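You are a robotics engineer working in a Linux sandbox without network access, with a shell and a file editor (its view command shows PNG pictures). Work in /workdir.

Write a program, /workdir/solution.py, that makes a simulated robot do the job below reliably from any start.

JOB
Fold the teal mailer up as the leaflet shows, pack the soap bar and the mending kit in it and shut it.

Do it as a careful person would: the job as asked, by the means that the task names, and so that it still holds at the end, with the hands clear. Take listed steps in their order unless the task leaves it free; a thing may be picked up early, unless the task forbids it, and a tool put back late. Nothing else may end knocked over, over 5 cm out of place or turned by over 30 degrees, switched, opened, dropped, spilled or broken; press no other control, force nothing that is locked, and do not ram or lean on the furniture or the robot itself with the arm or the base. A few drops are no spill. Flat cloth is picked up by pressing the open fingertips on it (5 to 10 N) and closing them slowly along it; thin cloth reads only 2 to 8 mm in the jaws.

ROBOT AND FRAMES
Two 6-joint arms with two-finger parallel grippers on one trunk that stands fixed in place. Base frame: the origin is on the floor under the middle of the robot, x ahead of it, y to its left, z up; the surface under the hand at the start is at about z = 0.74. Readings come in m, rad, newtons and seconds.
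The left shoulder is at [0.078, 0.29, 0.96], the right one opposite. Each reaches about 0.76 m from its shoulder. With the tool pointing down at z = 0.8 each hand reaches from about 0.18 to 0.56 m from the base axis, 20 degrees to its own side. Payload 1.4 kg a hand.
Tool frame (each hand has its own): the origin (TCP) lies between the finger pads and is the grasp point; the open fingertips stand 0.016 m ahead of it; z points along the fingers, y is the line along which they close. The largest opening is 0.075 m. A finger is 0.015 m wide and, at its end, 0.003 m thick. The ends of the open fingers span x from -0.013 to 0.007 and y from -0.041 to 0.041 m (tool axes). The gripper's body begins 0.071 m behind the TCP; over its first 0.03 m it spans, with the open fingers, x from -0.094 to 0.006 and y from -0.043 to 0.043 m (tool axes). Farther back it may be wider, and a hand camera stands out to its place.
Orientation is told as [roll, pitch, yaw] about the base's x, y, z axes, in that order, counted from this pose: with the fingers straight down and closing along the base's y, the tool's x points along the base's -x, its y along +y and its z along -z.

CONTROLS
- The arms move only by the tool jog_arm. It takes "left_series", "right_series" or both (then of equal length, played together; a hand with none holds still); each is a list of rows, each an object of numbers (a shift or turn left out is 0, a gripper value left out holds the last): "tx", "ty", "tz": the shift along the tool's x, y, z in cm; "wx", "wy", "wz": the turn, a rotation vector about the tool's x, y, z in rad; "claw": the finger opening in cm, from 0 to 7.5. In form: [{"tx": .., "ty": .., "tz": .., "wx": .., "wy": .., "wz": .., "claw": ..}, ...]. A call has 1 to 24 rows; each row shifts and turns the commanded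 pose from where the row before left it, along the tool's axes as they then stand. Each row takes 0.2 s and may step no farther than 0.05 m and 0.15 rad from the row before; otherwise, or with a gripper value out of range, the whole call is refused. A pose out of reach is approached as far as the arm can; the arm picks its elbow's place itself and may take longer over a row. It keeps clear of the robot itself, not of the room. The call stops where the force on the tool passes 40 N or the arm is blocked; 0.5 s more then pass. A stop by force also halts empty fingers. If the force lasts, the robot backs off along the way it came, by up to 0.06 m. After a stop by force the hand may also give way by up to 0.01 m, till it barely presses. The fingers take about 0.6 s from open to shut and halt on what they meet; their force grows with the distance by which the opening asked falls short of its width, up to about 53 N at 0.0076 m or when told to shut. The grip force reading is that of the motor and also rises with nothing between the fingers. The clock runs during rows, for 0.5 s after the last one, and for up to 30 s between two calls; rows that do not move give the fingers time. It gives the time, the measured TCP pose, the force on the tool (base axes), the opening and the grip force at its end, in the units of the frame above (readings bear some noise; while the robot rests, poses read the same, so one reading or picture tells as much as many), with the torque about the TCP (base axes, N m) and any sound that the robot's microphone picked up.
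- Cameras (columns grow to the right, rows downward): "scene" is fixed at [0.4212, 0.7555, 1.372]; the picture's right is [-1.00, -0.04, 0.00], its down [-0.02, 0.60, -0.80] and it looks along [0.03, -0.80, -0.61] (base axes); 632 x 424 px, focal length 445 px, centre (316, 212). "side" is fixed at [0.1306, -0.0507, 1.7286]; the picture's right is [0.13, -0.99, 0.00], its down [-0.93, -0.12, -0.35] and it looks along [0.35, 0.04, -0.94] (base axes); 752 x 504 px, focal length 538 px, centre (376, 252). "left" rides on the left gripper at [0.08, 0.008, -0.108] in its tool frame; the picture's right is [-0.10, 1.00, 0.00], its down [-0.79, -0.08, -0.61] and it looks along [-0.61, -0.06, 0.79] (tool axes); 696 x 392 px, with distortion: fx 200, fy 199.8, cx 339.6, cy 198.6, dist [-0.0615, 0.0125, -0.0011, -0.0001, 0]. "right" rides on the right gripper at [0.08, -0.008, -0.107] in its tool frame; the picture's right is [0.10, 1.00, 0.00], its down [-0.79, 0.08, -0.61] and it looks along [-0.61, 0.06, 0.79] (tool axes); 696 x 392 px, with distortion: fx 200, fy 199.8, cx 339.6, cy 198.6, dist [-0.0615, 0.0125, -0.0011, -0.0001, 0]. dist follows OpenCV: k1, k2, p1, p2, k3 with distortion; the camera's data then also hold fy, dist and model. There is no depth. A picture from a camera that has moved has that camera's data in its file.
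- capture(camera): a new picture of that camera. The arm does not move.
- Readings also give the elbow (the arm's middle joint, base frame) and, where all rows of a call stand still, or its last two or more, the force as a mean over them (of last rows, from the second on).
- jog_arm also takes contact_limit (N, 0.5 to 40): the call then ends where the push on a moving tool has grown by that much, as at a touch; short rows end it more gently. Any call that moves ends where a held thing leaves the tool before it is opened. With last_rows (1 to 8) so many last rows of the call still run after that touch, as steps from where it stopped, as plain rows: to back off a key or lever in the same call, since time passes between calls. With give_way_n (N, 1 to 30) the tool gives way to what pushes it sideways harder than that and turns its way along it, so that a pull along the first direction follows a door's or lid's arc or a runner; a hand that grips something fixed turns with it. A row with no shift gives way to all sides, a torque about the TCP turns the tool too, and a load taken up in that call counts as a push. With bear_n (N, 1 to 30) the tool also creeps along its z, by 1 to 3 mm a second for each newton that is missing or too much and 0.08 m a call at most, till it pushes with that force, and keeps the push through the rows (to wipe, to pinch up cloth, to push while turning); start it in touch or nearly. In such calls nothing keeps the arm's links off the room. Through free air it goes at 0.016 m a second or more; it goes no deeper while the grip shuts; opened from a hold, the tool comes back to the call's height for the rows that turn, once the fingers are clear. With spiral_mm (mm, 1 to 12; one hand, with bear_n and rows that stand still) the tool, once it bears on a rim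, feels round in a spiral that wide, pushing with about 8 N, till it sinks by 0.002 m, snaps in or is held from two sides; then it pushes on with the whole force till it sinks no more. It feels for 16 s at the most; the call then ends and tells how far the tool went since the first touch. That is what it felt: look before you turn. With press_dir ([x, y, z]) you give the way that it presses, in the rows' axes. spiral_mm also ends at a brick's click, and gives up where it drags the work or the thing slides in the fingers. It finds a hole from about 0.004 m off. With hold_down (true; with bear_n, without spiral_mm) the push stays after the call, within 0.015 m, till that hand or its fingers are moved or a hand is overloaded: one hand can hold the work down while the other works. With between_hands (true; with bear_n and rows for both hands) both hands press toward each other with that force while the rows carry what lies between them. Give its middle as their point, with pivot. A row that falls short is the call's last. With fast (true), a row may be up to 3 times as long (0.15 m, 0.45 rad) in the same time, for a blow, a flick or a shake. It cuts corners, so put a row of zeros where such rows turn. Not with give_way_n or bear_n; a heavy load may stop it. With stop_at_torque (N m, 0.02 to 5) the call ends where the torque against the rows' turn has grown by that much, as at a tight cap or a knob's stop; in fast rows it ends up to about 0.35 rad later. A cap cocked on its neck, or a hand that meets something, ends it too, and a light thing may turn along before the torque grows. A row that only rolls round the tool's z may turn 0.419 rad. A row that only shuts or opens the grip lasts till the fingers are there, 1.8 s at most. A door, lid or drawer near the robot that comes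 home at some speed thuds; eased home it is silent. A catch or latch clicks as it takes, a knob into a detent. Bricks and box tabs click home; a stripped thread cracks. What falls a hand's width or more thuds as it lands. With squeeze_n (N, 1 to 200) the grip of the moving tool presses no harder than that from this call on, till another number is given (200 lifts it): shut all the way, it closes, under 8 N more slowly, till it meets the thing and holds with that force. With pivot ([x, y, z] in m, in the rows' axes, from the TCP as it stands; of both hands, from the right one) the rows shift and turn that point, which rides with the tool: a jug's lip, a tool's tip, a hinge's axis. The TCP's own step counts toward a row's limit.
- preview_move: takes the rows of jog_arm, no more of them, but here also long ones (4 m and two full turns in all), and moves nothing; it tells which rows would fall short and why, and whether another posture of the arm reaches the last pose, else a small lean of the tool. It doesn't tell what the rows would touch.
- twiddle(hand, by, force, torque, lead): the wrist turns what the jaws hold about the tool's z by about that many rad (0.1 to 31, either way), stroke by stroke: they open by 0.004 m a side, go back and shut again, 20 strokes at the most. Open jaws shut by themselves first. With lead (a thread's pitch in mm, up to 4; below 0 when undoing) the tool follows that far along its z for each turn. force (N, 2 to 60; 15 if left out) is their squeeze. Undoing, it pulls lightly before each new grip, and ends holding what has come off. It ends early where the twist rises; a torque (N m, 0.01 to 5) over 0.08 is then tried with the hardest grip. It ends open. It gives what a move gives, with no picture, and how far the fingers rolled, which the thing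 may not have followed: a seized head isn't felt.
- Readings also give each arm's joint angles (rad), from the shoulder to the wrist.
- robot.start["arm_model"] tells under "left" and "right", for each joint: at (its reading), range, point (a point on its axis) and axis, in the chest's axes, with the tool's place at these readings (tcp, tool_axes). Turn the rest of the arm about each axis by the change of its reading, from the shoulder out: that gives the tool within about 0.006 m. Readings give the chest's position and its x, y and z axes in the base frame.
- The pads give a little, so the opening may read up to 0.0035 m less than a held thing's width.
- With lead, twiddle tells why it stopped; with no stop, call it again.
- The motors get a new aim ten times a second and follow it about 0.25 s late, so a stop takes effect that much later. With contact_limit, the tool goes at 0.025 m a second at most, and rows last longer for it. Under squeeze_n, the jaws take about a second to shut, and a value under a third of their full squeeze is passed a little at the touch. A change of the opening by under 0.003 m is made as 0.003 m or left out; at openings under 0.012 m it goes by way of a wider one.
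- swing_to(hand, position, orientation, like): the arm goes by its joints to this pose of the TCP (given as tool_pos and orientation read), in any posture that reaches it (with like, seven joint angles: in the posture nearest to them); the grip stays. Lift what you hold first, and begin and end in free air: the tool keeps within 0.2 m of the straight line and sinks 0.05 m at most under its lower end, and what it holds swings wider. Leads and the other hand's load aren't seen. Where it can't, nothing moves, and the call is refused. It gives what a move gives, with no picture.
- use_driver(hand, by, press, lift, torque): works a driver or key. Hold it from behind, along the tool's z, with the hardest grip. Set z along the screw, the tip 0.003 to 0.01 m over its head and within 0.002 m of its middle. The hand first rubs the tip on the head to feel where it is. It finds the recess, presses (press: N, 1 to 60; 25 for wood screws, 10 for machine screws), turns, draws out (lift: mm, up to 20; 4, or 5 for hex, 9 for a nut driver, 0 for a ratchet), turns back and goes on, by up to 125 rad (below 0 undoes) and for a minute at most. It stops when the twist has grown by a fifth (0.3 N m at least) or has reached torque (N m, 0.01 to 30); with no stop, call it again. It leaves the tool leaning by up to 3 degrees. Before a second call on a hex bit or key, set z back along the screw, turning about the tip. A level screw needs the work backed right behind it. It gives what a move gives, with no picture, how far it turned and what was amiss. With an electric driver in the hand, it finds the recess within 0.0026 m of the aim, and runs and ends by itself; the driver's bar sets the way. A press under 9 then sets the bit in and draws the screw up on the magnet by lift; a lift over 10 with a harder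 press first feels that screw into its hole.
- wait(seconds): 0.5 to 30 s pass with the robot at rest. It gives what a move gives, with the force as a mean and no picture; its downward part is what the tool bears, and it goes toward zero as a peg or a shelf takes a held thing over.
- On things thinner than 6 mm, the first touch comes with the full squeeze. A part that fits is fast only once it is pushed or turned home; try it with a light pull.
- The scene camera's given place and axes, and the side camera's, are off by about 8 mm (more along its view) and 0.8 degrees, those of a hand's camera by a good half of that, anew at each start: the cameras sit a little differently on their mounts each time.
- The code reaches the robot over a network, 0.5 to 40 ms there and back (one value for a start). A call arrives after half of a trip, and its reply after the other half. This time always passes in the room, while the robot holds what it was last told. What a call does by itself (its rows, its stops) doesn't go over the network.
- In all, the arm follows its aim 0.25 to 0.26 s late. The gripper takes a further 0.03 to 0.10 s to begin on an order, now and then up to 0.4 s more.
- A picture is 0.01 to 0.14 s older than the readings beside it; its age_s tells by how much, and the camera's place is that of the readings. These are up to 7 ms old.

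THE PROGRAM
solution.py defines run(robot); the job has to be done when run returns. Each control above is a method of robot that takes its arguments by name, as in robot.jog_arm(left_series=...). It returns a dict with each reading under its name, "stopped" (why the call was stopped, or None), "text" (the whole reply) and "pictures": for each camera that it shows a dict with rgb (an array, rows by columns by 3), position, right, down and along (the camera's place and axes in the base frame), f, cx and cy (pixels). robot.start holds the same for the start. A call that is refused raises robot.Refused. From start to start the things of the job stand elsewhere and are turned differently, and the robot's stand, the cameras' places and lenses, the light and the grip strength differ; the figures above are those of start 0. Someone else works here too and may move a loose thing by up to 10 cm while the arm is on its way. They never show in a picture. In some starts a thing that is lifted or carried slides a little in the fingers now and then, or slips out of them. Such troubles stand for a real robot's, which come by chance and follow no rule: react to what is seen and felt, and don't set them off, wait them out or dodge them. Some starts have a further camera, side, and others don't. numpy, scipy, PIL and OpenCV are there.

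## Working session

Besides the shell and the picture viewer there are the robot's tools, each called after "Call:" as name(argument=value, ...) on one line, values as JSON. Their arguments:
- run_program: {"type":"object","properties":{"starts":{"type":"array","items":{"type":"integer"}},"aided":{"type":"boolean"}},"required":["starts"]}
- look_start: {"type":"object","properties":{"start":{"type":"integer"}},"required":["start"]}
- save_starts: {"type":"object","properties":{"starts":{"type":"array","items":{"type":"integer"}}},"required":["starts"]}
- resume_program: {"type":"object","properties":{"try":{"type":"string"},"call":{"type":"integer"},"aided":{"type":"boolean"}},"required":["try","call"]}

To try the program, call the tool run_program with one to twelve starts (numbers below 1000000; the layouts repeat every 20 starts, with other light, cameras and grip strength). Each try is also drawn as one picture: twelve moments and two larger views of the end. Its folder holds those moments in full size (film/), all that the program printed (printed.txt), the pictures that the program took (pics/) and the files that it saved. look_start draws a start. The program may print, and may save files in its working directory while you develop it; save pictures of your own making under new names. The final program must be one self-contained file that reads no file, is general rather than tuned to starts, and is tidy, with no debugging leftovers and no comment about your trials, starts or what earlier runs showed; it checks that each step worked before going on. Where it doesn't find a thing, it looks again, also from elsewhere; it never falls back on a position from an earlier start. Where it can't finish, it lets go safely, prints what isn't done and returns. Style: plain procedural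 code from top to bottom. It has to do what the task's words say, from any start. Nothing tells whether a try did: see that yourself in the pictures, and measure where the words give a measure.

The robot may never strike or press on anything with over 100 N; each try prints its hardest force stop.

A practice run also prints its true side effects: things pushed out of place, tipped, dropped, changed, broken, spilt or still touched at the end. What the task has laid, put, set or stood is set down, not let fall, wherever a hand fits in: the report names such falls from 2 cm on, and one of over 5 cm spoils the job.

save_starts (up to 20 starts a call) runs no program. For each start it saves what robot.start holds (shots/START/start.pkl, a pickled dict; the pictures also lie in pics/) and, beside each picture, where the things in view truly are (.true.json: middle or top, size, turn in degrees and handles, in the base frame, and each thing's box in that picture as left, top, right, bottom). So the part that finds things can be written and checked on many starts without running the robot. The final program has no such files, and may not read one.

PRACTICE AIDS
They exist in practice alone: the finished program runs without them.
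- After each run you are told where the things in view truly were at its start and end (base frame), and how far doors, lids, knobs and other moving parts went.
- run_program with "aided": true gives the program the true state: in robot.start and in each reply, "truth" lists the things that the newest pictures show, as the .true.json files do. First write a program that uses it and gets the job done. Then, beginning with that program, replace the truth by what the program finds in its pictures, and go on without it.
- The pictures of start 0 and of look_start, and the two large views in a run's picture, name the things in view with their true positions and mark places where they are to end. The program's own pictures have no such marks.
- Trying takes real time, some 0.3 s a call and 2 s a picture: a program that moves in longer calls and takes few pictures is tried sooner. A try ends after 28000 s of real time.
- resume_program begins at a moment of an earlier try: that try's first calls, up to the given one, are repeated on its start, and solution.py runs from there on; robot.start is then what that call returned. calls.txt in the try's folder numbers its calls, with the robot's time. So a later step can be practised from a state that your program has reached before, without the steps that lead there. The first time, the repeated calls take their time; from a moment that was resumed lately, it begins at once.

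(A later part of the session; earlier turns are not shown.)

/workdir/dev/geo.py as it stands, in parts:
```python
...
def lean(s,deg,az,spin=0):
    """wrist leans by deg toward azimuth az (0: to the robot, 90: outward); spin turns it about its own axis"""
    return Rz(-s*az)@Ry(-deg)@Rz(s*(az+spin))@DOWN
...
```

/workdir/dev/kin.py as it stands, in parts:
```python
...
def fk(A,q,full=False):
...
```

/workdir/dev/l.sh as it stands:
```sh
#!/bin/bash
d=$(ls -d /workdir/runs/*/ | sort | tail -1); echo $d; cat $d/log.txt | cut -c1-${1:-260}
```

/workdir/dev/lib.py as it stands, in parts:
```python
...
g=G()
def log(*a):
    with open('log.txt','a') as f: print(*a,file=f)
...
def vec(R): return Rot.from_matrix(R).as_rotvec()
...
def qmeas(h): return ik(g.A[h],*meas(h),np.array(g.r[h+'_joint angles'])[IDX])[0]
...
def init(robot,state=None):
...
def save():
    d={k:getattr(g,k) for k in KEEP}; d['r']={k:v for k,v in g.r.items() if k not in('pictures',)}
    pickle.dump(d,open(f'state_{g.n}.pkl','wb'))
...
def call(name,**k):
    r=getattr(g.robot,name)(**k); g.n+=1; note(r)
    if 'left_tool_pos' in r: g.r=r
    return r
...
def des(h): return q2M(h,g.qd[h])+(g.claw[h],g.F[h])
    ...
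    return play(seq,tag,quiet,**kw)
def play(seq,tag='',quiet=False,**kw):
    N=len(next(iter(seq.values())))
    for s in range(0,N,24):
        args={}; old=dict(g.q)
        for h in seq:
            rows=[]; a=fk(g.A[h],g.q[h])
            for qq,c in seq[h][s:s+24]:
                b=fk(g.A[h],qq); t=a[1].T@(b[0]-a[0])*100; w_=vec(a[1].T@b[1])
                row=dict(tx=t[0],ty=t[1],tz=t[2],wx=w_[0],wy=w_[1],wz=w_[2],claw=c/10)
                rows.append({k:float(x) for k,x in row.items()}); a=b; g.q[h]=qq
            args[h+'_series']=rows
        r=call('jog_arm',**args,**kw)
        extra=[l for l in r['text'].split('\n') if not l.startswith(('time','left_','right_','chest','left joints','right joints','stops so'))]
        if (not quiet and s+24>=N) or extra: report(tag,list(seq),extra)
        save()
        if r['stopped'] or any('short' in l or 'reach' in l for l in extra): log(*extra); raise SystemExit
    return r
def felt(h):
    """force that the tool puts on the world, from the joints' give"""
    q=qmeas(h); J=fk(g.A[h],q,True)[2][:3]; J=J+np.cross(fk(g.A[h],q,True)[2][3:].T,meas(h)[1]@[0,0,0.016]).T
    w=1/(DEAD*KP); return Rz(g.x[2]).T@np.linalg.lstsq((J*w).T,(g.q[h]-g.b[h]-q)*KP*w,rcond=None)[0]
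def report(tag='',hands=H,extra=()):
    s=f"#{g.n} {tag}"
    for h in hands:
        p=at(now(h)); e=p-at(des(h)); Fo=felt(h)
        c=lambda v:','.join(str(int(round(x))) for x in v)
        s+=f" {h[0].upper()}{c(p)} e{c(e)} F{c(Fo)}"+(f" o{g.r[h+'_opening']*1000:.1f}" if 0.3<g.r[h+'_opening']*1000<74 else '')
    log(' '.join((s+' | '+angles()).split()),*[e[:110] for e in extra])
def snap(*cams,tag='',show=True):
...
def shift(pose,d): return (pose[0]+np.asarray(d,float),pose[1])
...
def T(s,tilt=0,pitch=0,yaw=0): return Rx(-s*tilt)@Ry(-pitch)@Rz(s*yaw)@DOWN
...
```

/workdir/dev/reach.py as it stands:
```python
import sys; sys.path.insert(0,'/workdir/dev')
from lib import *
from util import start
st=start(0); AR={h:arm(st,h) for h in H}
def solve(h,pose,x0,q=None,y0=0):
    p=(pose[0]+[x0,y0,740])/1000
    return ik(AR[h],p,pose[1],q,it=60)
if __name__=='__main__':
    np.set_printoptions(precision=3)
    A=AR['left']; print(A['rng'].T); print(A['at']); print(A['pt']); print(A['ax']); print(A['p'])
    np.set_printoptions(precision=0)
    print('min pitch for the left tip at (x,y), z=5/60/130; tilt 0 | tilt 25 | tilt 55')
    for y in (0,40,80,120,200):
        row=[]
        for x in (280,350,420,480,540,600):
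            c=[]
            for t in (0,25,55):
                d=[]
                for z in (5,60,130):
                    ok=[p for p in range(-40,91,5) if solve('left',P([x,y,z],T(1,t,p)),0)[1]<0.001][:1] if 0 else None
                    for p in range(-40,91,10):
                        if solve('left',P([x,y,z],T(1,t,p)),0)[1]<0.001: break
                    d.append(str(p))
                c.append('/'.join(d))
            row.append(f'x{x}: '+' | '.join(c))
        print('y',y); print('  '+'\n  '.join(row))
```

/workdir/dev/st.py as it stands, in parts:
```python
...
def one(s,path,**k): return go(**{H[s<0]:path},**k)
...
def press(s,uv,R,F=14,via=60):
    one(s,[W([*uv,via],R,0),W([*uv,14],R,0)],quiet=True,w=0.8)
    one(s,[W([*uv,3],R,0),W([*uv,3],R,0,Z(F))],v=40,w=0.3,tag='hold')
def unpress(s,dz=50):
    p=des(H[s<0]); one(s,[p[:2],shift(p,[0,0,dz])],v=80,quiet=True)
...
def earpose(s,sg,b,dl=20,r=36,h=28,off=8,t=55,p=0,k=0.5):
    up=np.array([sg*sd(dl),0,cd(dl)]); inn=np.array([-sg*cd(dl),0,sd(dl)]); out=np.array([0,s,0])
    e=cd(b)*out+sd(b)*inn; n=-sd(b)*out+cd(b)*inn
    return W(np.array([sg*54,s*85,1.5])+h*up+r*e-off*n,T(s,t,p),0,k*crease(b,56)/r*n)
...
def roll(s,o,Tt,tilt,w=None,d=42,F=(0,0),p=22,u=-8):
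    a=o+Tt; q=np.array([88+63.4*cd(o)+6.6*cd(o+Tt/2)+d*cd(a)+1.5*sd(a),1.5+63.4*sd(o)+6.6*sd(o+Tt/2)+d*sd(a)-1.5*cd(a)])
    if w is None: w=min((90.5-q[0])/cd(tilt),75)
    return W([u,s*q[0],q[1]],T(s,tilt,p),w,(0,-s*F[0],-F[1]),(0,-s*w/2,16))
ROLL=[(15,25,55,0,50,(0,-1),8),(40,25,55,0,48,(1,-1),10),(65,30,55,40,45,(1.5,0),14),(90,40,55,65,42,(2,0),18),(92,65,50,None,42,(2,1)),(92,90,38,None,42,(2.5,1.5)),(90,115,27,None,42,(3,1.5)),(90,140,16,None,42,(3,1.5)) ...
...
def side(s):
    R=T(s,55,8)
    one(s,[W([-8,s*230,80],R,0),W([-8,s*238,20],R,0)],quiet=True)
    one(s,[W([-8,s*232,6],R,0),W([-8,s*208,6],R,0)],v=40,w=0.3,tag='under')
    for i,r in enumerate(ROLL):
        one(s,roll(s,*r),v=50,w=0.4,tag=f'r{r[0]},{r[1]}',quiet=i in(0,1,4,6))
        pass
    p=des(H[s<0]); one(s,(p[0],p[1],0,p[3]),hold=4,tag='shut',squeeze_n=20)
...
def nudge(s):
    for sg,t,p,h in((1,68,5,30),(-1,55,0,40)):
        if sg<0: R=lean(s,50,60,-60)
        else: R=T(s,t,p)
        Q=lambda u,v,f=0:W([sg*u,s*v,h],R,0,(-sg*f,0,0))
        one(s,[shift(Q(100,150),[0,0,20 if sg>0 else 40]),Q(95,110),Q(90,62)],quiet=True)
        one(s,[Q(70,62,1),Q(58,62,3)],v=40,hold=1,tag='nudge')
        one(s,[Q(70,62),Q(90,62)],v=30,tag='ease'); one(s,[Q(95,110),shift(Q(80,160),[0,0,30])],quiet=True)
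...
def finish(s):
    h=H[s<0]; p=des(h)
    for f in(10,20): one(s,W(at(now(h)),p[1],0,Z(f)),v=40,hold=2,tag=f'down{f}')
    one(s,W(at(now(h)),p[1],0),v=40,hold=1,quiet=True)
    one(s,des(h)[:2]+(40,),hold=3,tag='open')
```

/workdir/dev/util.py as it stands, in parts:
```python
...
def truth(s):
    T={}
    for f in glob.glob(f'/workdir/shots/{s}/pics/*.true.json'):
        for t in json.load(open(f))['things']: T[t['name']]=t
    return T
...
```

```bash
cd /workdir; cat dev/geo.py; cat dev/r7.py; cat solution.py; cat dev/kin.py; cat dev/util.py
```

```text
from lib import *
from scipy.spatial import ConvexHull
import itertools
def box(x,y,z): return np.array(list(itertools.product(x,y,z)),float)
def gripper(o,s):
    a=o/2; parts={}
    for k in (1,-1):
        parts[f'f{k}']=np.vstack([box((-9,6),(k*a,k*(a+3)),(16,)),box((-22,6),(k*a,k*(a+8)),(-12,))])
        parts[f'g{k}']=np.vstack([box((-22,6),(k*a,k*(a+8)),(-12,)),box((-92,6),(k*a,k*(a+17)),(-60,-71))])
    parts['body']=box((-94,6),(-43,43),(-71,-101))
    parts['wrist']=np.array([[-44+33*cd(t),33*sd(t),z] for t in range(0,360,45) for z in(-101,-220)])
    parts['cam']=box((72,102),(8*s-14,8*s+14),(-103,-135))
    parts['stick']=np.vstack([box((0,),(-12,12),(-122,-132)),box((80,),(8*s-8,8*s+8),(-122,-132))])
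    return parts
def hexa(pts): return np.array(pts,float)
def panels(a):
    """name -> (outline in flat coordinates, R, t)"""
    def hinge(par,p,ax,deg):
        R0,t0=par; R=rv(D(deg)*np.array(ax,float)); p=np.array(p,float)
        return R0@R,R0@(p-R@p)+t0
    I=(np.eye(3),np.zeros(3)); A=lambda k:a.get(k,0); out={}
    def add(k,poly,fr): out[k]=(np.array([(u,v,1.5) for u,v in poly]),*fr); return fr
    rect=lambda u0,u1,v0,v1:[(u0,v0),(u1,v0),(u1,v1),(u0,v1)]
    add('base',rect(-54,54,-88,88),I)
    f=add('F',rect(-116.5,-54,-85,85),hinge(I,(-54,0,1.5),(0,1,0),A('F')))
    b=add('B',rect(54,117,-85,85),hinge(I,(54,0,1.5),(0,-1,0),A('B')))
    l=add('lid',rect(117,222,-77,77),hinge(b,(117,0,1.5),(0,-1,0),A('lid')))
    add('tuck',[(222,-72.5),(259,-72.5),(273,-67),(279,-53),(279,53),(273,67),(259,72.5),(222,72.5)],hinge(l,(222,0,1.5),(0,-1,0),A('tuck')))
    for s,S in((1,'L'),(-1,'R')):
        m=lambda p:[(u,s*v) for u,v in p]; ax=(s,0,0)
        ear=[(58,85),(114,85),(113.5,110),(99,135),(61,135),(58,132)]
        add(S+'be',m(ear),hinge(b,(0,s*85,1.5),ax,A(S+'be')))
        add(S+'fe',m([(-u,v) for u,v in ear]),hinge(f,(0,s*85,1.5),ax,A(S+'fe')))
        add(S+'w',m([(120,77),(124.5,95),(132,105),(143,115),(164,131),(197,131),(215.5,77)]),hinge(l,(0,s*77,1.5),ax,A(S+'w')))
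        o=add(S+'o',m(rect(-55.5,55.5,88,151.4)),hinge(I,(0,s*88,1.5),ax,A(S+'o')))
        t=add(S+'t',m(rect(-52,52,151.4,158)),hinge(o,(0,s*151.4,1.5),ax,A(S+'t')))
        add(S+'i',m([(-51.5,158),(51.5,158),(48.5,220),(-48.5,220)]),hinge(t,(0,s*158,1.5),ax,A(S+'i')))
    return out
def cloud(a,step=4):
    out={}
    for k,(poly,R,t) in panels(a).items():
        lo,hi=poly.min(0),poly.max(0); U,V=np.meshgrid(np.linspace(lo[0],hi[0],int((hi[0]-lo[0])/step)+2),np.linspace(lo[1],hi[1],int((hi[1]-lo[1])/step)+2))
        p=np.c_[U.ravel(),V.ravel()]; eq=ConvexHull(poly[:,:2]).equations; p=p[(p@eq[:,:2].T+eq[:,2]).max(1)<0.01]
        out[k]=np.c_[p,np.full(len(p),1.5)]@R.T+t
    return out
def clear(pose,o,s,a,lim=12):
    res=[]; m={}; C=cloud(a)
    for n,v in gripper(o,s).items():
        w=v@pose[1].T+pose[0]; eq=ConvexHull(w).equations
        if w[:,2].min()<lim and n[0]!='f': res.append(f'{n}/table {w[:,2].min():.0f}')
        for k,p in C.items():
            d=(p@eq[:,:3].T+eq[:,3]).max(1).min()-1.5
            if d<lim: m[n[0] if n[0] in 'fg' else n,k]=min(d,m.get((n[0] if n[0] in 'fg' else n,k),99))
    return ', '.join(res+[f'{n}/{k} {d:.0f}' for (n,k),d in m.items()])
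def apart(pl,ol,pr,or_):
    best=(1e9,'')
    for n,v in gripper(ol,1).items():
        w=v@pl[1].T+pl[0]
        for m,x in gripper(or_,-1).items():
            y=x@pr[1].T+pr[0]; dd=(w[:,None]-y[None]).reshape(-1,3); d=ConvexHull(dd).equations[:,3].max()
            best=min(best,(round(d),n+'/'+m))
    return best
def lean(s,deg,az,spin=0):
    """wrist leans by deg toward azimuth az (0: to the robot, 90: outward); spin turns it about its own axis"""
    return Rz(-s*az)@Ry(-deg)@Rz(s*(az+spin))@DOWN
def shelf(pose,o,s,x0):
    best=1e9
    for n,v in gripper(o,s).items():
        w=v@pose[1].T+pose[0]; w=np.vstack([w]+[(w[:,None]*t+w[None]*(1-t)).reshape(-1,3) for t in(.25,.5)])
        best=min(best,np.maximum(w[:,0]+x0-155,w[:,2]-122).min())
    return round(best)
def check(h,w,a,x0s=(330,420),other=None,tag='',lim=6):
    from reach import solve
    s=SG[h]; o=w[2] or 0; r=[]
    for x0 in x0s:
        q,e=solve(h,w,x0); sh=shelf(w,o,s,x0)
        r.append(f"{x0}:"+('X' if e>1e-3 else ','.join(f'{x:.0f}' for x in np.degrees(q)[2:]))+(f' SHELF{sh}' if sh<15 else ''))
    ap='' if other is None else apart(*((w,o,other,other[2] or 0) if s>0 else (other,other[2] or 0,w,o)))
    print(tag,*r,'|',clear(w,o,s,a,lim),ap if ap and ap[0]<70 else '')
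if __name__=='__main__':
    from util import *
    ims=[]
    for run,n in (('024_start0',28),('024_start0',45),('024_start0',39)):
        d=pickle.load(open(f'/workdir/runs/{run}/pic_{n:03d}.pkl','rb')); init(None,(run,n)); p=d['pic']; im=cv2.resize(p['rgb'],None,fx=3,fy=3,interpolation=cv2.INTER_CUBIC)
        for h in H:
            pose=now(h)
            for k,v in gripper(g.r[h+'_opening']*1000,SG[h]).items():
                w=((v@pose[1].T+pose[0])@Rz(g.x[2]).T+[g.x[0],g.x[1],740])/1000; q=(proj(p,w)*3+1).astype(np.int32)
                cv2.polylines(im,[cv2.convexHull(q)],True,(255,0,0),1)
        ims.append(im[200:900,700:1400])
    cv2.imwrite('/workdir/v/t.png',np.hstack(ims[:2])[...,::-1])
from st import *
from reach import solve
init(None,('051_start0',112)); s=-1; h='right'
def fine(o,s):
    p=gripper(o,s)
    for k in(1,-1):
        a=o/2; p[f'e{k}']=np.vstack([box((-16,6),(k*a,k*(a+5.5)),(2,)),box((-22,6),(k*a,k*(a+8)),(-12,))])
    return p
def mind(pose,o,s,C,skip=()):
    out=[]
    for n,v in fine(o,s).items():
        w=v@pose[1].T+pose[0]; eq=ConvexHull(w).equations
        if n[0] not in 'fe': out.append((w[:,2].min(),n+'/table'))
        for k,p in C.items():
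            if (n[0],k) in skip: continue
            out.append(((p@eq[:,:3].T+eq[:,3]).max(1).min()-1.5,n+'/'+k))
    return min(out)
for bs in((-38,20),(90,140,167)):
  res=[]; Cs={b:cloud(dict(F=85,B=84,lid=-22,Rfe=-40,Rbe=b,Rt=15,Rw=8),5) for b in bs}
  for deg in(25,35,45,55,65):
   for az in(0,20,40,60,80,100):
    for sp in(-120,-90,-60,-30,0,30):
      R=lean(s,deg,az,sp); m=[]
      for b in bs:
        e=earpose(s,1,b,6,r=40,h=12,off=8); w=W(at(e),R,0)
        q,er=solve(h,w,450)
        if er>1e-3: m.append((-99,'X')); break
        d=mind(w,0,s,Cs[b],{('f','Rbe'),('f','base'),('f','Ro'),('e','Rbe'),('e','base'),('e','Ro')}); m.append((round(d[0]),d[1],b))
      res.append((min(m),deg,az,sp,apart(W([0,38,3],lean(1,25,90,-90),0),0,w,0) if min(m)[0]>3 else ''))
  for r in sorted(res,key=lambda r:-r[0][0])[:10]: print(r)
import sys; sys.path.insert(0,'/workdir/dev')
from st import *
def run(robot):
    init(robot,('056_start0',118)); unpress(1,90); earhold(1); snap('scene','left'); side(-1); finish(-1)
import numpy as np
from scipy.spatial.transform import Rotation as Rot
IDX=[0,1,3,4,5,6]
def rod(a,t):
    K=np.array([[0,-a[2],a[1]],[a[2],0,-a[0]],[-a[1],a[0],0]]); return np.eye(3)+np.sin(t)*K+(1-np.cos(t))*K@K
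def arm(st,h):
    m=st['arm_model'][h]; C=np.array(st['chest position'])
    ax=np.array(m['axis'])[IDX]; ax/=np.linalg.norm(ax,axis=1)[:,None]
    return dict(at=np.array(m['at'])[IDX],pt=np.array(m['point'])[IDX]+C,ax=ax,p=np.array(m['tcp'])+C,R=Rot.from_matrix(np.array(m['tool_axes']).T).as_matrix(),rng=np.array(m['range'])[IDX])
def fk(A,q,full=False):
    R=np.eye(3);t=np.zeros(3);ax=[];pt=[];fr=[]
    for i in range(6):
        ax.append(R@A['ax'][i]);pt.append(R@A['pt'][i]+t)
        Q=rod(A['ax'][i],q[i]-A['at'][i]); t=t+R@(A['pt'][i]-Q@A['pt'][i]); R=R@Q; fr.append((R,t))
    p=R@A['p']+t; Rt=R@A['R']
    if not full: return p,Rt
    ax=np.array(ax);pt=np.array(pt)
    return p,Rt,np.vstack([np.cross(ax,p-pt).T,ax.T]),pt,fr
def ik(A,p,R,q=None,it=40):
    q=np.array(A['at'] if q is None else q,float)
    for _ in range(it):
        a,B,J,_,_=fk(A,q,True); e=np.r_[p-a,Rot.from_matrix(R@B.T).as_rotvec()]
        if abs(e).max()<1e-5: break
        d=np.linalg.solve(J.T@J+1e-4*np.eye(6),J.T@e); q=np.clip(q+d*min(1,0.4/abs(d).max()),A['rng'][:,0],A['rng'][:,1])
    return q,np.linalg.norm(e[:3])+0.2*np.linalg.norm(e[3:])
import json,glob,pickle,numpy as np,cv2
def truth(s):
    T={}
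    for f in glob.glob(f'/workdir/shots/{s}/pics/*.true.json'):
        for t in json.load(open(f))['things']: T[t['name']]=t
    return T
def start(s): return pickle.load(open(f'/workdir/shots/{s}/start.pkl','rb'))
def proj(p,P):
    d=np.asarray(P)-p['position']
    x=d@p['right'];y=d@p['down'];z=d@p['along']
    x=x/z;y=y/z
    if 'dist' in p:
        k1,k2,p1,p2,k3=p['dist'];r2=x*x+y*y;g=1+k1*r2+k2*r2*r2+k3*r2**3
        x,y=x*g+2*p1*x*y+p2*(r2+2*x*x),y*g+p1*(r2+2*y*y)+2*p2*x*y
    return np.stack([p['f']*x+p['cx'],p.get('fy',p['f'])*y+p['cy']],-1)
def mframe(T):
    c=np.array(T['teal mailer']['centre'])
    a=np.radians(T['teal mailer']['yaw']+90)
    if 'teal mailer left inner wall' in T and 'teal mailer right inner wall' in T:
        d=np.array(T['teal mailer left inner wall']['handles'][0])-T['teal mailer right inner wall']['handles'][0]
        a=np.arctan2(d[1],d[0])-np.pi/2
    return c,a
def rect(p,c,a,z=0.7425,res=0.0005,u=(-0.16,0.32),v=(-0.26,0.26)):
    U,V=np.meshgrid(np.arange(u[1],u[0],-res),np.arange(v[1],v[0],-res),indexing='ij')
    P=np.stack([c[0]+U*np.cos(a)-V*np.sin(a),c[1]+U*np.sin(a)+V*np.cos(a),0*U+z],-1)
    q=proj(p,P).astype(np.float32)
    return cv2.remap(p['rgb'],q[...,0],q[...,1],cv2.INTER_CUBIC)
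```

```bash
cd /workdir; cat >> dev/st.py <<'E'
def ears(s,which=(1,-1),top=(160,150)):
    for sg in which:
        R=T(s,55,5) if sg<0 else lean(s,55,40,30); h=19 if sg<0 else 13; r=36 if sg<0 else 40
        dl=90-g.truth['back wall' if sg>0 else 'front wall']['now']
        def E(b,**k):
            e=earpose(s,sg,b,dl,h=h,t=0,r=r,**k); F=e[3][:3]; return W(at(e),R,0,F)
        one(s,[W([sg*112,s*150,70],R,0),W([sg*112,s*118,h],R,0)],quiet=True)
        one(s,[E(-30,k=0)]+[E(b) for b in(0,25,50,75,100,120,135,150)],v=60,w=0.3,tag='ear')
        if sg>0:
            one(s,[E(160,k=0.8)],v=60,w=0.3,tag='ear'); one(s,[E(168,k=1.1)],v=60,w=0.3,tag='ear'); snap('scene')
        one(s,[E(b,k=0.5*max(b-80,0)/70) for b in range(150,50,-15)],v=30,tag='ease')
        one(s,shift(E(50,k=0),[0,s*30,50]),quiet=True)
E
cat > solution.py <<'E'
import sys; sys.path.insert(0,'/workdir/dev')
from st import *
def run(robot):
    init(robot,('051_start0',86)); ears(1); snap('scene'); unpress(-1,90); go(right=W([0,-180,120],T(-1,40,5),0),quiet=True); press(1,(0,38),lean(1,25,90,-90),20,90); ears(-1); snap('scene')
E
cat runs/051_start0/solution.py; cat runs/056_start0/solution.py
```

```text
import sys; sys.path.insert(0,'/workdir/dev')
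from st import *
def run(robot):
    init(robot,('050_start0',58)); sync()
    go(left=W([-30,170,110],T(1,30,6),0),right=W([-30,-110,110],T(-1,20,6),0),quiet=True)
    move(450); front_wall(); front_wall2()
    go(left=W([-100,160,90],T(1,50,5),0),quiet=True); ears(1)
    go(left=W([-10,160,120],lean(1,25,90,-50),0),right=[shift(des('right'),[0,0,0])[:2],W([-10,-60,90],HF[1],0),W([-60,-170,100],T(-1,50,5),0)],quiet=True)
    press(1,(0,38),lean(1,25,90,-90),20,90); ears(-1); snap('scene')
import sys; sys.path.insert(0,'/workdir/dev')
from st import *
def run(robot):
    init(robot,('051_start0',106)); ears(-1,which=(1,)); nudge(-1); side(-1); p=des('right')
    for f in(10,20): go(right=W(at(now('right')),p[1],0,Z(f)),v=40,hold=2,tag=f'down{f}')
    go(right=W(at(now('right')),p[1],0),v=40,hold=1,tag='relax')
    go(rc=20,hold=3,tag='open'); go(rc=40,hold=3,tag='open')
```

Call:
resume_program(try="051_start0", call=86, aided=true)

```text
start 0: the program ran to its end; ended at 212 s after 28 calls; force stops 0; side effects: mailer is still touched; picture: runs/058_start0/film.png
truly, at the start (base frame, m): teal mailer middle [0.369, -0.019, 0.741], turned -100.0 degrees; soap bar middle [0.449, 0.33, 0.749], turned 41.0 degrees; teal mailer inside top [0.373, -0.02, 0.743], turned -100.0 degrees; mending kit middle [0.491, -0.334, 0.749], turned -180.0 degrees; teal mailer right outer wall middle [0.347, -0.137, 0.741], turned to -0.0 degrees (shut 90.0, open 0.0); teal mailer right front ear middle [0.266, -0.111, 0.741], turned to -0.0 degrees (shut 90.0, open 0.0); teal mailer right wall top middle [0.341, -0.171, 0.741], turned to 0.0 degrees (shut 90.0, open 0.0); teal mailer right inner wall middle [0.335, -0.205, 0.741], turned to 0.0 degrees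 (shut 90.0, open 0.0); teal mailer left front ear middle [0.306, 0.103, 0.741], turned to -0.0 degrees (shut 90.0, open 0.0); teal mailer right back ear middle [0.432, -0.141, 0.741], turned to 0.0 degrees (shut 90.0, open 0.0); teal mailer front wall middle [0.285, -0.004, 0.741], turned to 0.0 degrees (shut 90.0, open 0.0); teal mailer left wall top middle [0.397, 0.133, 0.741], turned to 0.0 degrees (shut 90.0, open 0.0); teal mailer left outer wall middle [0.391, 0.099, 0.741], turned to -0.0 degrees (shut 90.0, open 0.0); teal mailer left inner wall middle [0.403, 0.167, 0.741], turned to 0.0 degrees (shut 90.0, open 0.0); teal mailer back wall middle [0.453, -0.035, 0.741], turned to -0.0 degrees (shut 90.0, open 0.0); teal mailer right lid wing middle [0.518, -0.148, 0.741], turned to 0.0 degrees (shut 90.0, open 0.0)
truly, at the end (base frame, m): teal mailer middle [0.441, -0.004, 0.741], turned -93.0 degrees; soap bar middle [0.449, 0.33, 0.749], turned 41.0 degrees; mending kit middle [0.491, -0.334, 0.749], turned -180.0 degrees; teal mailer left front ear middle [0.405, 0.085, 0.778], turned to 86.3 degrees (shut 90.0, open 0.0); teal mailer left back ear middle [0.492, 0.077, 0.779], turned to 92.8 degrees (shut 90.0, open 0.0); teal mailer left outer wall middle [0.448, 0.116, 0.742], turned to 0.1 degrees (shut 90.0, open 0.0); teal mailer front wall middle [0.377, 0.0, 0.771], turned to 71.2 degrees (shut 90.0, open 0.0); teal mailer back wall middle [0.509, -0.008, 0.77], turned to 64.5 degrees (shut 90.0, open 0.0); teal mailer right front ear middle [0.395, -0.089, 0.778], turned to 84.4 degrees (shut 90.0, open 0.0); teal mailer right inner wall middle [0.43, -0.191, 0.753], turned to 1.7 degrees (shut 90.0, open 0.0); teal mailer right wall top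 middle [0.432, -0.158, 0.742], turned to 15.5 degrees (shut 90.0, open 0.0); teal mailer right outer wall middle [0.434, -0.124, 0.742], turned to 0.0 degrees (shut 90.0, open 0.0); teal mailer left wall top middle [0.451, 0.151, 0.742], turned to 11.9 degrees (shut 90.0, open 0.0); teal mailer right back ear middle [0.481, -0.094, 0.779], turned to 84.8 degrees (shut 90.0, open 0.0); teal mailer left inner wall middle [0.453, 0.183, 0.753], turned to 6.8 degrees (shut 90.0, open 0.0); teal mailer lid middle [0.56, -0.011, 0.835], turned to -20.8 degrees (shut 90.0, open 0.0)
truly, parts that move: teal mailer right outer wall turns from 90 (shut) to 0 (open) degrees: -0 at the start, -0 to 2.5 on the way, 0 at the end; teal mailer right front ear turns from 90 (shut) to 0 (open) degrees: -0 at the start, -78.5 to 163.7 on the way, 84.4 at the end; teal mailer right wall top turns from 90 (shut) to 0 (open) degrees: 0 at the start, 0 to 26.8 on the way, 15.5 at the end; teal mailer right inner wall turns from 90 (shut) to 0 (open) degrees: 0 at the start, 0 to 8.9 on the way, 1.7 at the end; teal mailer left front ear turns from 90 (shut) to 0 (open) degrees: -0 at the start, -78.5 to 167.2 on the way, 86.3 at the end; teal mailer right back ear turns from 90 (shut) to 0 (open) degrees: 0 at the start, -40.5 to 161.1 on the way, 84.8 at the end; teal mailer front wall turns from 90 (shut) to 0 (open) degrees: 0 at the start, 0 to 161.5 on the way, 71.2 at the end; teal mailer left wall top turns from 90 (shut) to 0 (open) degrees: 0 at the start, 0 to 12.3 on the way, 11.9 at the end
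```

```bash
cd /workdir; dev/l.sh 190
```

```text
/workdir/runs/058_start0/
#88 ear L38,53,26 e9,-1,8 F1,-1,0 | F=88 B=79 lid=-21 Lt=12 Lfe=-40 Lbe=155 Lw=16 Rt=16 Rfe=-40 Rbe=-34 B+lid~59 | b 0,0,1 y0 t0
#89 ear L49,49,28 e14,-2,11 F1,0,1 | F=88 B=79 lid=-21 Lt=12 Lfe=-40 Lbe=172 Lw=16 Rt=16 Rfe=-40 Rbe=-34 B+lid~59 | b 0,0,1 y0 t0
#90 ear L49,49,23 e10,1,7 F4,0,0 | F=88 B=79 lid=-21 Lt=12 Lfe=-40 Lbe=172 Lw=16 Rt=16 Rfe=-40 Rbe=-34 B+lid~59 | b 0,0,1 y0 t0
#91 snap scene  F=88 B=79 lid=-21 Lt=12 Lfe=-40 Lbe=172 Lw=16 Rt=16 Rfe=-40 Rbe=-34 B+lid~59 | b 0,0,1 y0 t0
#92 ease L26,111,18 e1,-1,0 F-1,1,1 | F=88 B=79 lid=-21 Lt=12 Li=7 Lfe=-40 Lbe=93 Lw=16 Rt=16 Rfe=-40 Rbe=-34 B+lid~59 | b 0,0,1 y0 t0
#95 ear L-42,53,21 e-13,-5,0 F-1,0,0 | F=80 B=79 lid=-21 Lt=12 Li=7 Lfe=167 Lbe=93 Rt=16 Rfe=-40 Rbe=-34 B+lid~59 | b 0,0,1 y-1 t0
#96 ease L-30,110,20 e-2,0,-1 F0,0,0 | F=80 B=79 lid=-21 Lt=12 Li=7 Lfe=86 Lbe=93 Rt=16 Rfe=-40 Rbe=-34 B+lid~59 | b 0,0,1 y-1 t0
#98 snap scene  F=80 B=79 lid=-21 Lt=12 Li=7 Lfe=86 Lbe=93 Rt=16 Rfe=-40 Rbe=-34 B+lid~59 | b 0,0,1 y-1 t0
#102 hold L-5,41,3 e-5,3,0 F0,0,-19 | F=81 B=79 lid=-21 Lt=12 Li=7 Lfe=86 Lbe=93 Lw=16 Rt=16 Ri=2 B+lid~59 | b 0,0,1 y-1 t0
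#104 ear R39,-53,28 e9,1,8 F1,1,0 | F=81 B=68 lid=-21 Lt=12 Lfe=86 Lbe=93 Rt=16 Ri=2 Rfe=-40 Rbe=146 B+lid~47 | b 0,0,1 y-1 t0
#105 ear R52,-52,31 e16,-2,13 F1,1,0 | F=81 B=58 lid=-21 Lt=12 Lfe=86 Lbe=93 Rt=16 Ri=2 Rfe=-40 Rbe=155 B+lid~38 | b 0,0,1 y-1 t0
#106 ear R66,-51,36 e26,-4,18 F0,-1,2 | F=81 B=49 lid=-21 Lt=12 Li=7 Lfe=86 Lbe=93 Rt=16 Rfe=-40 Rbe=161 B+lid~28 | b 0,0,1 y-1 t0
#107 snap scene  F=81 B=48 lid=-21 Lt=12 Li=7 Lfe=86 Lbe=93 Rt=16 Rfe=-40 Rbe=161 B+lid~27 | b 0,0,1 y-1 t0
#108 ease R26,-113,20 e0,-1,0 F0,0,-1 | F=81 B=64 Lt=12 Li=7 Lfe=86 Lbe=93 Rt=16 Ri=2 Rfe=-40 Rbe=85 B+lid~44 | b 0,0,1 y-1 t0
#111 ear R-46,-56,24 e-14,2,0 F-1,1,0 | F=71 B=64 lid=-21 Lt=12 Li=7 Lfe=86 Lbe=93 Rt=16 Ri=2 Rfe=164 Rbe=85 | b 0,0,1 y0 t0
#112 ease R-33,-111,24 e-3,-1,0 F0,0,0 | F=71 B=64 lid=-21 Lt=12 Li=7 Lfe=86 Lbe=93 Rt=16 Ri=2 Rfe=84 Rbe=85 | b 0,0,1 y0 t0
#114 snap scene  F=71 B=64 lid=-21 Lt=12 Li=7 Lfe=86 Lbe=93 Rt=16 Ri=2 Rfe=84 Rbe=85 | b 0,0,1 y0 t0
```

View /workdir/v/m0.png

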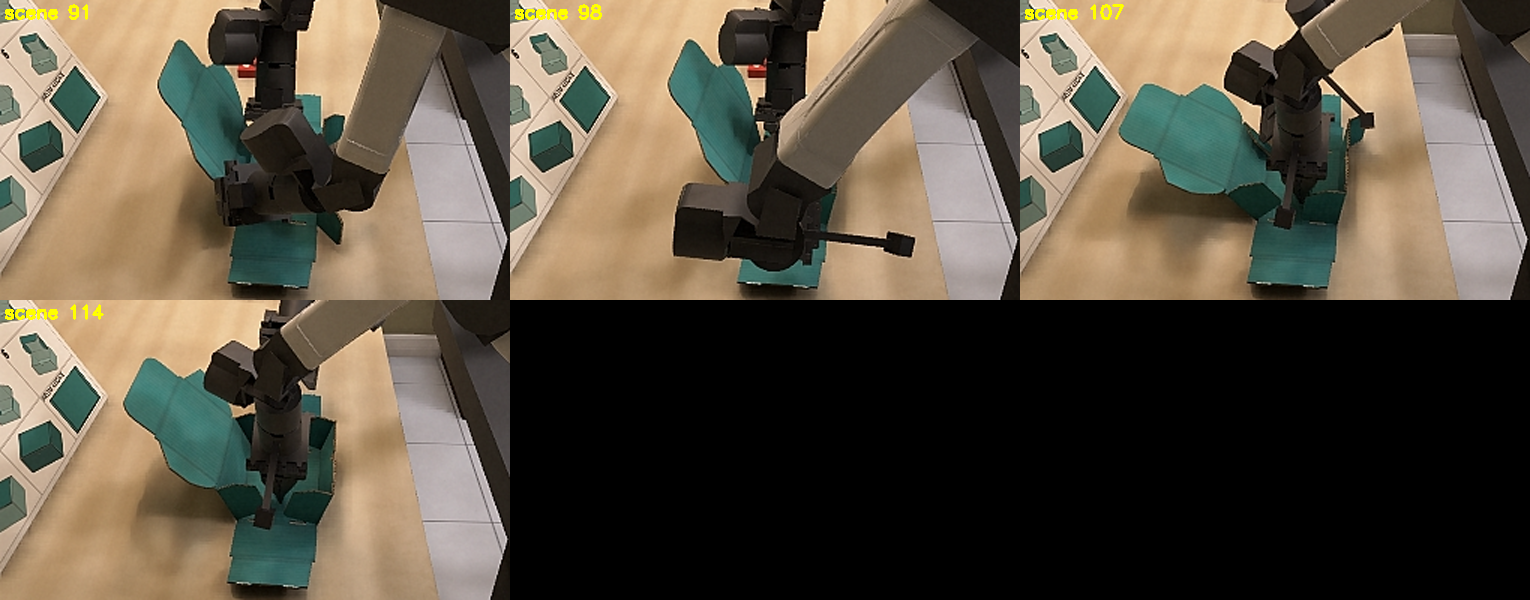

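```bash
cd /workdir; cat > solution.py <<'E'
import sys; sys.path.insert(0,'/workdir/dev')
from st import *
def run(robot):
    init(robot,('058_start0',114)); nudge(-1); snap('scene'); side(-1); snap('scene'); finish(-1); snap('scene')
E
```

```text
(no output)
```

Call:
resume_program(try="058_start0", call=114, aided=true)

```text
start 0: the program ran to its end; ended at 247 s after 20 calls; force stops 0; side effects: mailer is still touched; mailer right side is still touched; mailer right inner is still touched; picture: runs/059_start0/film.png
truly, at the start (base frame, m): teal mailer middle [0.369, -0.019, 0.741], turned -100.0 degrees; soap bar middle [0.449, 0.33, 0.749], turned 41.0 degrees; teal mailer inside top [0.373, -0.02, 0.743], turned -100.0 degrees; mending kit middle [0.491, -0.334, 0.749], turned -180.0 degrees; teal mailer right outer wall middle [0.347, -0.137, 0.741], turned to -0.0 degrees (shut 90.0, open 0.0); teal mailer right front ear middle [0.266, -0.111, 0.741], turned to -0.0 degrees (shut 90.0, open 0.0); teal mailer right wall top middle [0.341, -0.171, 0.741], turned to 0.0 degrees (shut 90.0, open 0.0); teal mailer right inner wall middle [0.335, -0.205, 0.741], turned to 0.0 degrees (shut 90.0, open 0.0); teal mailer left front ear middle [0.306, 0.103, 0.741], turned to -0.0 degrees (shut 90.0, open 0.0); teal mailer right back ear middle [0.432, -0.141, 0.741], turned to 0.0 degrees (shut 90.0, open 0.0); teal mailer front wall middle [0.285, -0.004, 0.741], turned to 0.0 degrees (shut 90.0, open 0.0); teal mailer left wall top middle [0.397, 0.133, 0.741], turned to 0.0 degrees (shut 90.0, open 0.0); teal mailer left outer wall middle [0.391, 0.099, 0.741], turned to -0.0 degrees (shut 90.0, open 0.0); teal mailer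 left inner wall middle [0.403, 0.167, 0.741], turned to 0.0 degrees (shut 90.0, open 0.0); teal mailer back wall middle [0.453, -0.035, 0.741], turned to -0.0 degrees (shut 90.0, open 0.0); teal mailer right lid wing middle [0.518, -0.148, 0.741], turned to 0.0 degrees (shut 90.0, open 0.0)
truly, at the end (base frame, m): teal mailer middle [0.441, -0.004, 0.741], turned -94.0 degrees; soap bar middle [0.449, 0.33, 0.749], turned 41.0 degrees; teal mailer inside top [0.445, -0.004, 0.743], turned -94.0 degrees; mending kit middle [0.491, -0.334, 0.749], turned -180.0 degrees; teal mailer right outer wall middle [0.436, -0.092, 0.773], turned to 90.4 degrees (shut 90.0, open 0.0); teal mailer right inner wall middle [0.437, -0.073, 0.775], turned to 57.2 degrees (shut 90.0, open 0.0); teal mailer right wall top middle [0.436, -0.088, 0.804], turned to 99.1 degrees (shut 90.0, open 0.0); teal mailer right front ear middle [0.404, -0.087, 0.773], turned to 90.0 degrees (shut 90.0, open 0.0); teal mailer left back ear middle [0.478, 0.078, 0.773], turned to 92.8 degrees (shut 90.0, open 0.0); teal mailer left front ear middle [0.415, 0.084, 0.773], turned to 86.2 degrees (shut 90.0, open 0.0); teal mailer front wall middle [0.386, -0.001, 0.773], turned to 87.0 degrees (shut 90.0, open 0.0); teal mailer back wall middle [0.496, -0.008, 0.773], turned to 87.6 degrees (shut 90.0, open 0.0); teal mailer left outer wall middle [0.449, 0.116, 0.742], turned to 0.2 degrees (shut 90.0, open 0.0); teal mailer left wall top middle [0.451, 0.15, 0.742], turned to 11.9 degrees (shut 90.0, open 0.0); teal mailer right lid wing middle [0.513, -0.109, 0.852], turned to -1.4 degrees (shut 90.0, open 0.0); teal mailer lid middle [0.519, -0.009, 0.852], turned to -21.6 degrees (shut 90.0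, open 0.0)
truly, parts that move: teal mailer right outer wall turns from 90 (shut) to 0 (open) degrees: -0 at the start, -0 to 90.4 on the way, 90.4 at the end; teal mailer right front ear turns from 90 (shut) to 0 (open) degrees: -0 at the start, -39.5 to 163.7 on the way, 90 at the end; teal mailer right wall top turns from 90 (shut) to 0 (open) degrees: 0 at the start, 0 to 99.4 on the way, 99.1 at the end; teal mailer right inner wall turns from 90 (shut) to 0 (open) degrees: 0 at the start, 0 to 57.2 on the way, 57.2 at the end; teal mailer left front ear turns from 90 (shut) to 0 (open) degrees: -0 at the start, -39.5 to 167.2 on the way, 86.2 at the end; teal mailer right back ear turns from 90 (shut) to 0 (open) degrees: 0 at the start, -34.1 to 161.1 on the way, 90 at the end; teal mailer front wall turns from 90 (shut) to 0 (open) degrees: 0 at the start, 0 to 92.5 on the way, 87 at the end; teal mailer left wall top turns from 90 (shut) to 0 (open) degrees: 0 at the start, 0 to 12 on the way, 11.9 at the end
```

```bash
cd /workdir; dev/l.sh 190
```

```text
/workdir/runs/059_start0/
#116 nudge R61,-63,31 e3,-1,1 F-4,0,0 | F=71 B=92 lid=-22 Lt=12 Lfe=86 Lbe=93 Rt=15 Rfe=84 Rbe=85 Rw=-2 B+lid~71 | b 0,0,1 y-1 t0
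#117 ease R90,-62,30 e0,0,0 F0,0,0 | F=71 B=89 lid=-22 Lt=12 Lfe=86 Lbe=93 Lw=16 Rt=15 Rbe=85 Rw=-2 B+lid~68 | b 0,0,1 y-1 t0
#120 nudge R-57,-62,42 e1,0,2 F4,1,-2 | F=92 B=89 lid=-22 Lt=12 Lfe=86 Lbe=93 Lw=16 Rt=15 Rfe=84 Rbe=85 B+lid~68 | b 0,0,1 y-1 t0
#121 ease R-92,-63,41 e-2,-1,1 F0,0,0 | F=88 B=89 lid=-22 Lt=12 Lfe=86 Lbe=93 Lw=16 Rt=15 Rfe=84 Rbe=85 B+lid~68 | b 0,0,1 y-1 t0
#123 snap scene  F=88 B=89 lid=-22 Lt=12 Lfe=86 Lbe=93 Lw=16 Rt=15 Ri=2 Rfe=84 B+lid~68 | b 0,0,1 y-1 t0
#125 under R-10,-209,6 e-2,-1,0 F0,0,0 | F=88 B=89 lid=-22 Lt=12 Lfe=86 Lbe=93 Lw=16 Rt=15 Ri=2 Rfe=84 B+lid~68 | b 0,0,1 y-1 t0
#128 r65,30 R-11,-124,96 e-3,1,2 F1,2,-1 o39.8 | F=87 B=88 Lt=12 Lfe=86 Lbe=93 Ro=60 Rt=31 Ri=9 Rfe=86 Rbe=86 Rw=-1 B+lid~66 | b 0,0,1 y-1 t0
#129 r90,40 R-11,-75,82 e-3,4,4 F0,1,-1 o64.9 | F=87 B=88 Lt=12 Lfe=86 Lbe=93 Ro=90 Rt=29 Ri=8 Rfe=90 Rbe=90 Rw=-1 B+lid~66 | b 0,0,1 y-1 t0
#131 r92,90 R-10,-63,52 e-2,2,3 F1,3,-3 o65.1 | F=87 B=88 Lt=12 Lfe=86 Lbe=93 Ro=90 Rt=73 Ri=12 Rfe=90 Rbe=90 Rw=-1 B+lid~66 | b 0,0,1 y-1 t0
#133 r90,140 R-10,-67,37 e-2,5,6 F1,3,-4 o38.4 | F=87 B=88 Lt=12 Lfe=86 Lbe=93 Ro=90 Rt=99 Ri=31 Rfe=90 Rbe=90 Rw=-1 B+lid~66 | b 0,0,1 y-1 t0
#134 r90,160 R-9,-75,32 e-1,3,7 F1,3,-4 o23.5 | F=87 B=88 Lt=12 Lfe=86 Lbe=93 Ro=90 Rt=99 Ri=57 Rfe=90 Rbe=90 Rw=-1 B+lid~66 | b 0,0,1 y-1 t0 stopped in row 2 (right hand): the held thing le
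stopped in row 2 (right hand): the held thing left the tool; the commanded pose is now the measured one
```

View /workdir/v/m0.png

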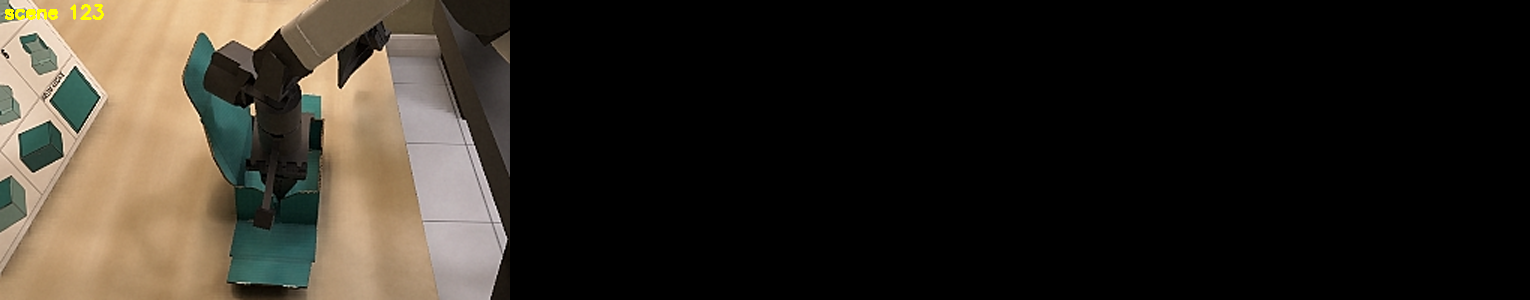

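```bash
cd /workdir; python - <<'E'
s=open('dev/lib.py').read()
old=s[s.index("def play(seq"):s.index("def felt(h)")]
new='''def play(seq,tag='',quiet=False,**kw):
    import re
    N=len(next(iter(seq.values()))); s=0
    while s<N:
        args={}
        for h in seq:
            rows=[]; a=fk(g.A[h],g.q[h])
            for qq,c in seq[h][s:s+24]:
                b=fk(g.A[h],qq); t=a[1].T@(b[0]-a[0])*100; w_=vec(a[1].T@b[1])
                row=dict(tx=t[0],ty=t[1],tz=t[2],wx=w_[0],wy=w_[1],wz=w_[2],claw=c/10)
                rows.append({k:float(x) for k,x in row.items()}); a=b; g.q[h]=qq
            args[h+'_series']=rows
        r=call('jog_arm',**args,**kw)
        extra=[l for l in r['text'].split('\\n') if not l.startswith(('time','left_','right_','chest','left joints','right joints','stops so'))]
        if (not quiet and s+24>=N) or extra: report(tag,list(seq),extra)
        if r['stopped'] and 'left the tool' in r['stopped']:
            k=s+int(re.search(r'row (\\d+)',r['text']).group(1))-1
            for h in seq:
                g.q[h]=qmeas(h); q1,c=seq[h][k]
                seq[h]=[(g.q[h]+(q1-g.q[h])*t/4,c) for t in(1,2,3)]+seq[h][k:]
            N=N-k+3; s=0; continue
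        save(); s+=24
        if r['stopped'] or any('short' in l or 'reach' in l for l in extra): log(*extra); raise SystemExit
    return r
'''
open('dev/lib.py','w').write(s.replace(old,new))
E
cat > solution.py <<'E'
import sys; sys.path.insert(0,'/workdir/dev')
from st import *
def run(robot):
    init(robot,('059_start0',133)); s=-1
    for r in ROLL[-2:]: one(s,roll(s,*r),v=50,w=0.4,tag=f'r{r[0]},{r[1]}')
    snap('right')
    p=des(H[s<0]); one(s,(p[0],p[1],0,p[3]),hold=4,tag='shut',squeeze_n=20); finish(-1); snap('scene','right')
E
```

```text
(no output)
```

Call:
resume_program(try="059_start0", call=133, aided=true)

```text
start 0: the program ran to its end; ended at 256 s after 10 calls; force stops 0; side effects: mailer is still touched; mailer right inner is still touched; picture: runs/060_start0/film.png
truly, at the start (base frame, m): teal mailer middle [0.369, -0.019, 0.741], turned -100.0 degrees; soap bar middle [0.449, 0.33, 0.749], turned 41.0 degrees; teal mailer inside top [0.373, -0.02, 0.743], turned -100.0 degrees; mending kit middle [0.491, -0.334, 0.749], turned -180.0 degrees; teal mailer right outer wall middle [0.347, -0.137, 0.741], turned to -0.0 degrees (shut 90.0, open 0.0); teal mailer right front ear middle [0.266, -0.111, 0.741], turned to -0.0 degrees (shut 90.0, open 0.0); teal mailer right wall top middle [0.341, -0.171, 0.741], turned to 0.0 degrees (shut 90.0, open 0.0); teal mailer right inner wall middle [0.335, -0.205, 0.741], turned to 0.0 degrees (shut 90.0, open 0.0); teal mailer left front ear middle [0.306, 0.103, 0.741], turned to -0.0 degrees (shut 90.0, open 0.0); teal mailer right back ear middle [0.432, -0.141, 0.741], turned to 0.0 degrees (shut 90.0, open 0.0); teal mailer front wall middle [0.285, -0.004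, 0.741], turned to 0.0 degrees (shut 90.0, open 0.0); teal mailer left wall top middle [0.397, 0.133, 0.741], turned to 0.0 degrees (shut 90.0, open 0.0); teal mailer left outer wall middle [0.391, 0.099, 0.741], turned to -0.0 degrees (shut 90.0, open 0.0); teal mailer left inner wall middle [0.403, 0.167, 0.741], turned to 0.0 degrees (shut 90.0, open 0.0); teal mailer back wall middle [0.453, -0.035, 0.741], turned to -0.0 degrees (shut 90.0, open 0.0); teal mailer right lid wing middle [0.518, -0.148, 0.741], turned to 0.0 degrees (shut 90.0, open 0.0)
truly, at the end (base frame, m): teal mailer middle [0.441, -0.004, 0.741], turned -94.0 degrees; soap bar middle [0.449, 0.33, 0.749], turned 41.0 degrees; teal mailer inside top [0.445, -0.004, 0.743], turned -94.0 degrees; mending kit middle [0.491, -0.334, 0.749], turned -180.0 degrees; teal mailer right outer wall middle [0.436, -0.093, 0.773], turned to 88.7 degrees (shut 90.0, open 0.0); teal mailer right inner wall middle [0.437, -0.07, 0.778], turned to 53.3 degrees (shut 90.0, open 0.0); teal mailer right wall top middle [0.436, -0.09, 0.804], turned to 95.0 degrees (shut 90.0, open 0.0); teal mailer right front ear middle [0.404, -0.087, 0.773], turned to 89.3 degrees (shut 90.0, open 0.0); teal mailer right back ear middle [0.467, -0.091, 0.773], turned to 89.3 degrees (shut 90.0, open 0.0); teal mailer left back ear middle [0.478, 0.078, 0.773], turned to 92.7 degrees (shut 90.0, open 0.0); teal mailer left front ear middle [0.415, 0.084, 0.773], turned to 86.2 degrees (shut 90.0, open 0.0); teal mailer front wall middle [0.386, -0.001, 0.773], turned to 87.0 degrees (shut 90.0, open 0.0); teal mailer back wall middle [0.496, -0.008, 0.773], turned to 87.6 degrees (shut 90.0, open 0.0); teal mailer left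 outer wall middle [0.449, 0.116, 0.742], turned to 0.2 degrees (shut 90.0, open 0.0); teal mailer left wall top middle [0.451, 0.15, 0.742], turned to 11.9 degrees (shut 90.0, open 0.0); teal mailer right lid wing middle [0.513, -0.109, 0.852], turned to -1.4 degrees (shut 90.0, open 0.0)
truly, parts that move: teal mailer right outer wall turns from 90 (shut) to 0 (open) degrees: -0 at the start, -0 to 90.4 on the way, 88.7 at the end; teal mailer right front ear turns from 90 (shut) to 0 (open) degrees: -0 at the start, -0 to 90 on the way, 89.3 at the end; teal mailer right wall top turns from 90 (shut) to 0 (open) degrees: 0 at the start, 0 to 99.4 on the way, 95 at the end; teal mailer right inner wall turns from 90 (shut) to 0 (open) degrees: 0 at the start, 0 to 63.5 on the way, 53.3 at the end; teal mailer left front ear turns from 90 (shut) to 0 (open) degrees: -0 at the start, -0 to 86.3 on the way, 86.2 at the end; teal mailer right back ear turns from 90 (shut) to 0 (open) degrees: 0 at the start, 0 to 90 on the way, 89.3 at the end; teal mailer front wall turns from 90 (shut) to 0 (open) degrees: 0 at the start, 0 to 92.5 on the way, 87 at the end; teal mailer left wall top turns from 90 (shut) to 0 (open) degrees: 0 at the start, 0 to 11.9 on the way, 11.9 at the end
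```

```bash
cd /workdir; dev/l.sh 230
```

```text
/workdir/runs/060_start0/
#134 r90,160 R-9,-73,32 e-1,5,6 F1,3,-4 o24.6 | F=87 B=88 Lt=12 Lfe=86 Lbe=93 Ro=90 Rt=99 Ri=55 Rfe=90 Rbe=90 Rw=-1 B+lid~66 | b 0,0,1 y-1 t0
#135 r90,176 R-9,-75,32 e-1,9,9 F2,2,-5 o20.0 | F=87 B=88 Lt=12 Lfe=86 Lbe=93 Ro=90 Rt=99 Ri=61 Rfe=90 Rbe=90 Rw=-1 B+lid~66 | b 0,0,1 y-1 t0
#136 snap right  F=87 B=88 Lt=12 Lfe=86 Lbe=93 Ro=90 Rt=99 Ri=61 Rfe=90 Rbe=90 Rw=-1 B+lid~66 | b 0,0,1 y-1 t0
#137 shut R-9,-75,32 e-1,8,9 F2,3,-6 o20.0 | F=87 B=88 Lt=12 Lfe=86 Lbe=93 Ro=90 Rt=99 Ri=61 Rfe=90 Rbe=90 Rw=-1 B+lid~66 | b 0,0,1 y-1 t0
#138 down10 R-10,-77,31 e-1,-2,-1 F0,0,-9 o20.0 | F=87 B=88 Lt=12 Lfe=86 Lbe=93 Ro=90 Rt=98 Ri=62 Rfe=90 Rbe=90 Rw=-1 B+lid~66 | b 0,0,1 y-1 t0
#139 down20 R-13,-80,28 e-2,-3,-3 F-1,0,-18 o19.8 | F=87 B=88 Lt=12 Lfe=86 Lbe=93 Ro=89 Rt=98 Ri=62 Rfe=89 Rbe=89 Rw=-1 B+lid~66 | b 0,0,1 y-1 t0
#141 open R-9,-78,32 e4,2,3 F-1,-1,0 o39.6 | F=87 B=88 Lt=12 Lfe=86 Lbe=93 Ro=89 Rt=95 Ri=53 Rfe=89 Rbe=89 Rw=-1 B+lid~66 | b 0,0,1 y-1 t0
#143 snap scene right  F=87 B=88 Lt=12 Lfe=86 Lbe=93 Ro=89 Rt=95 Ri=53 Rfe=89 Rbe=89 Rw=-1 B+lid~66 | b 0,0,1 y-1 t0
```

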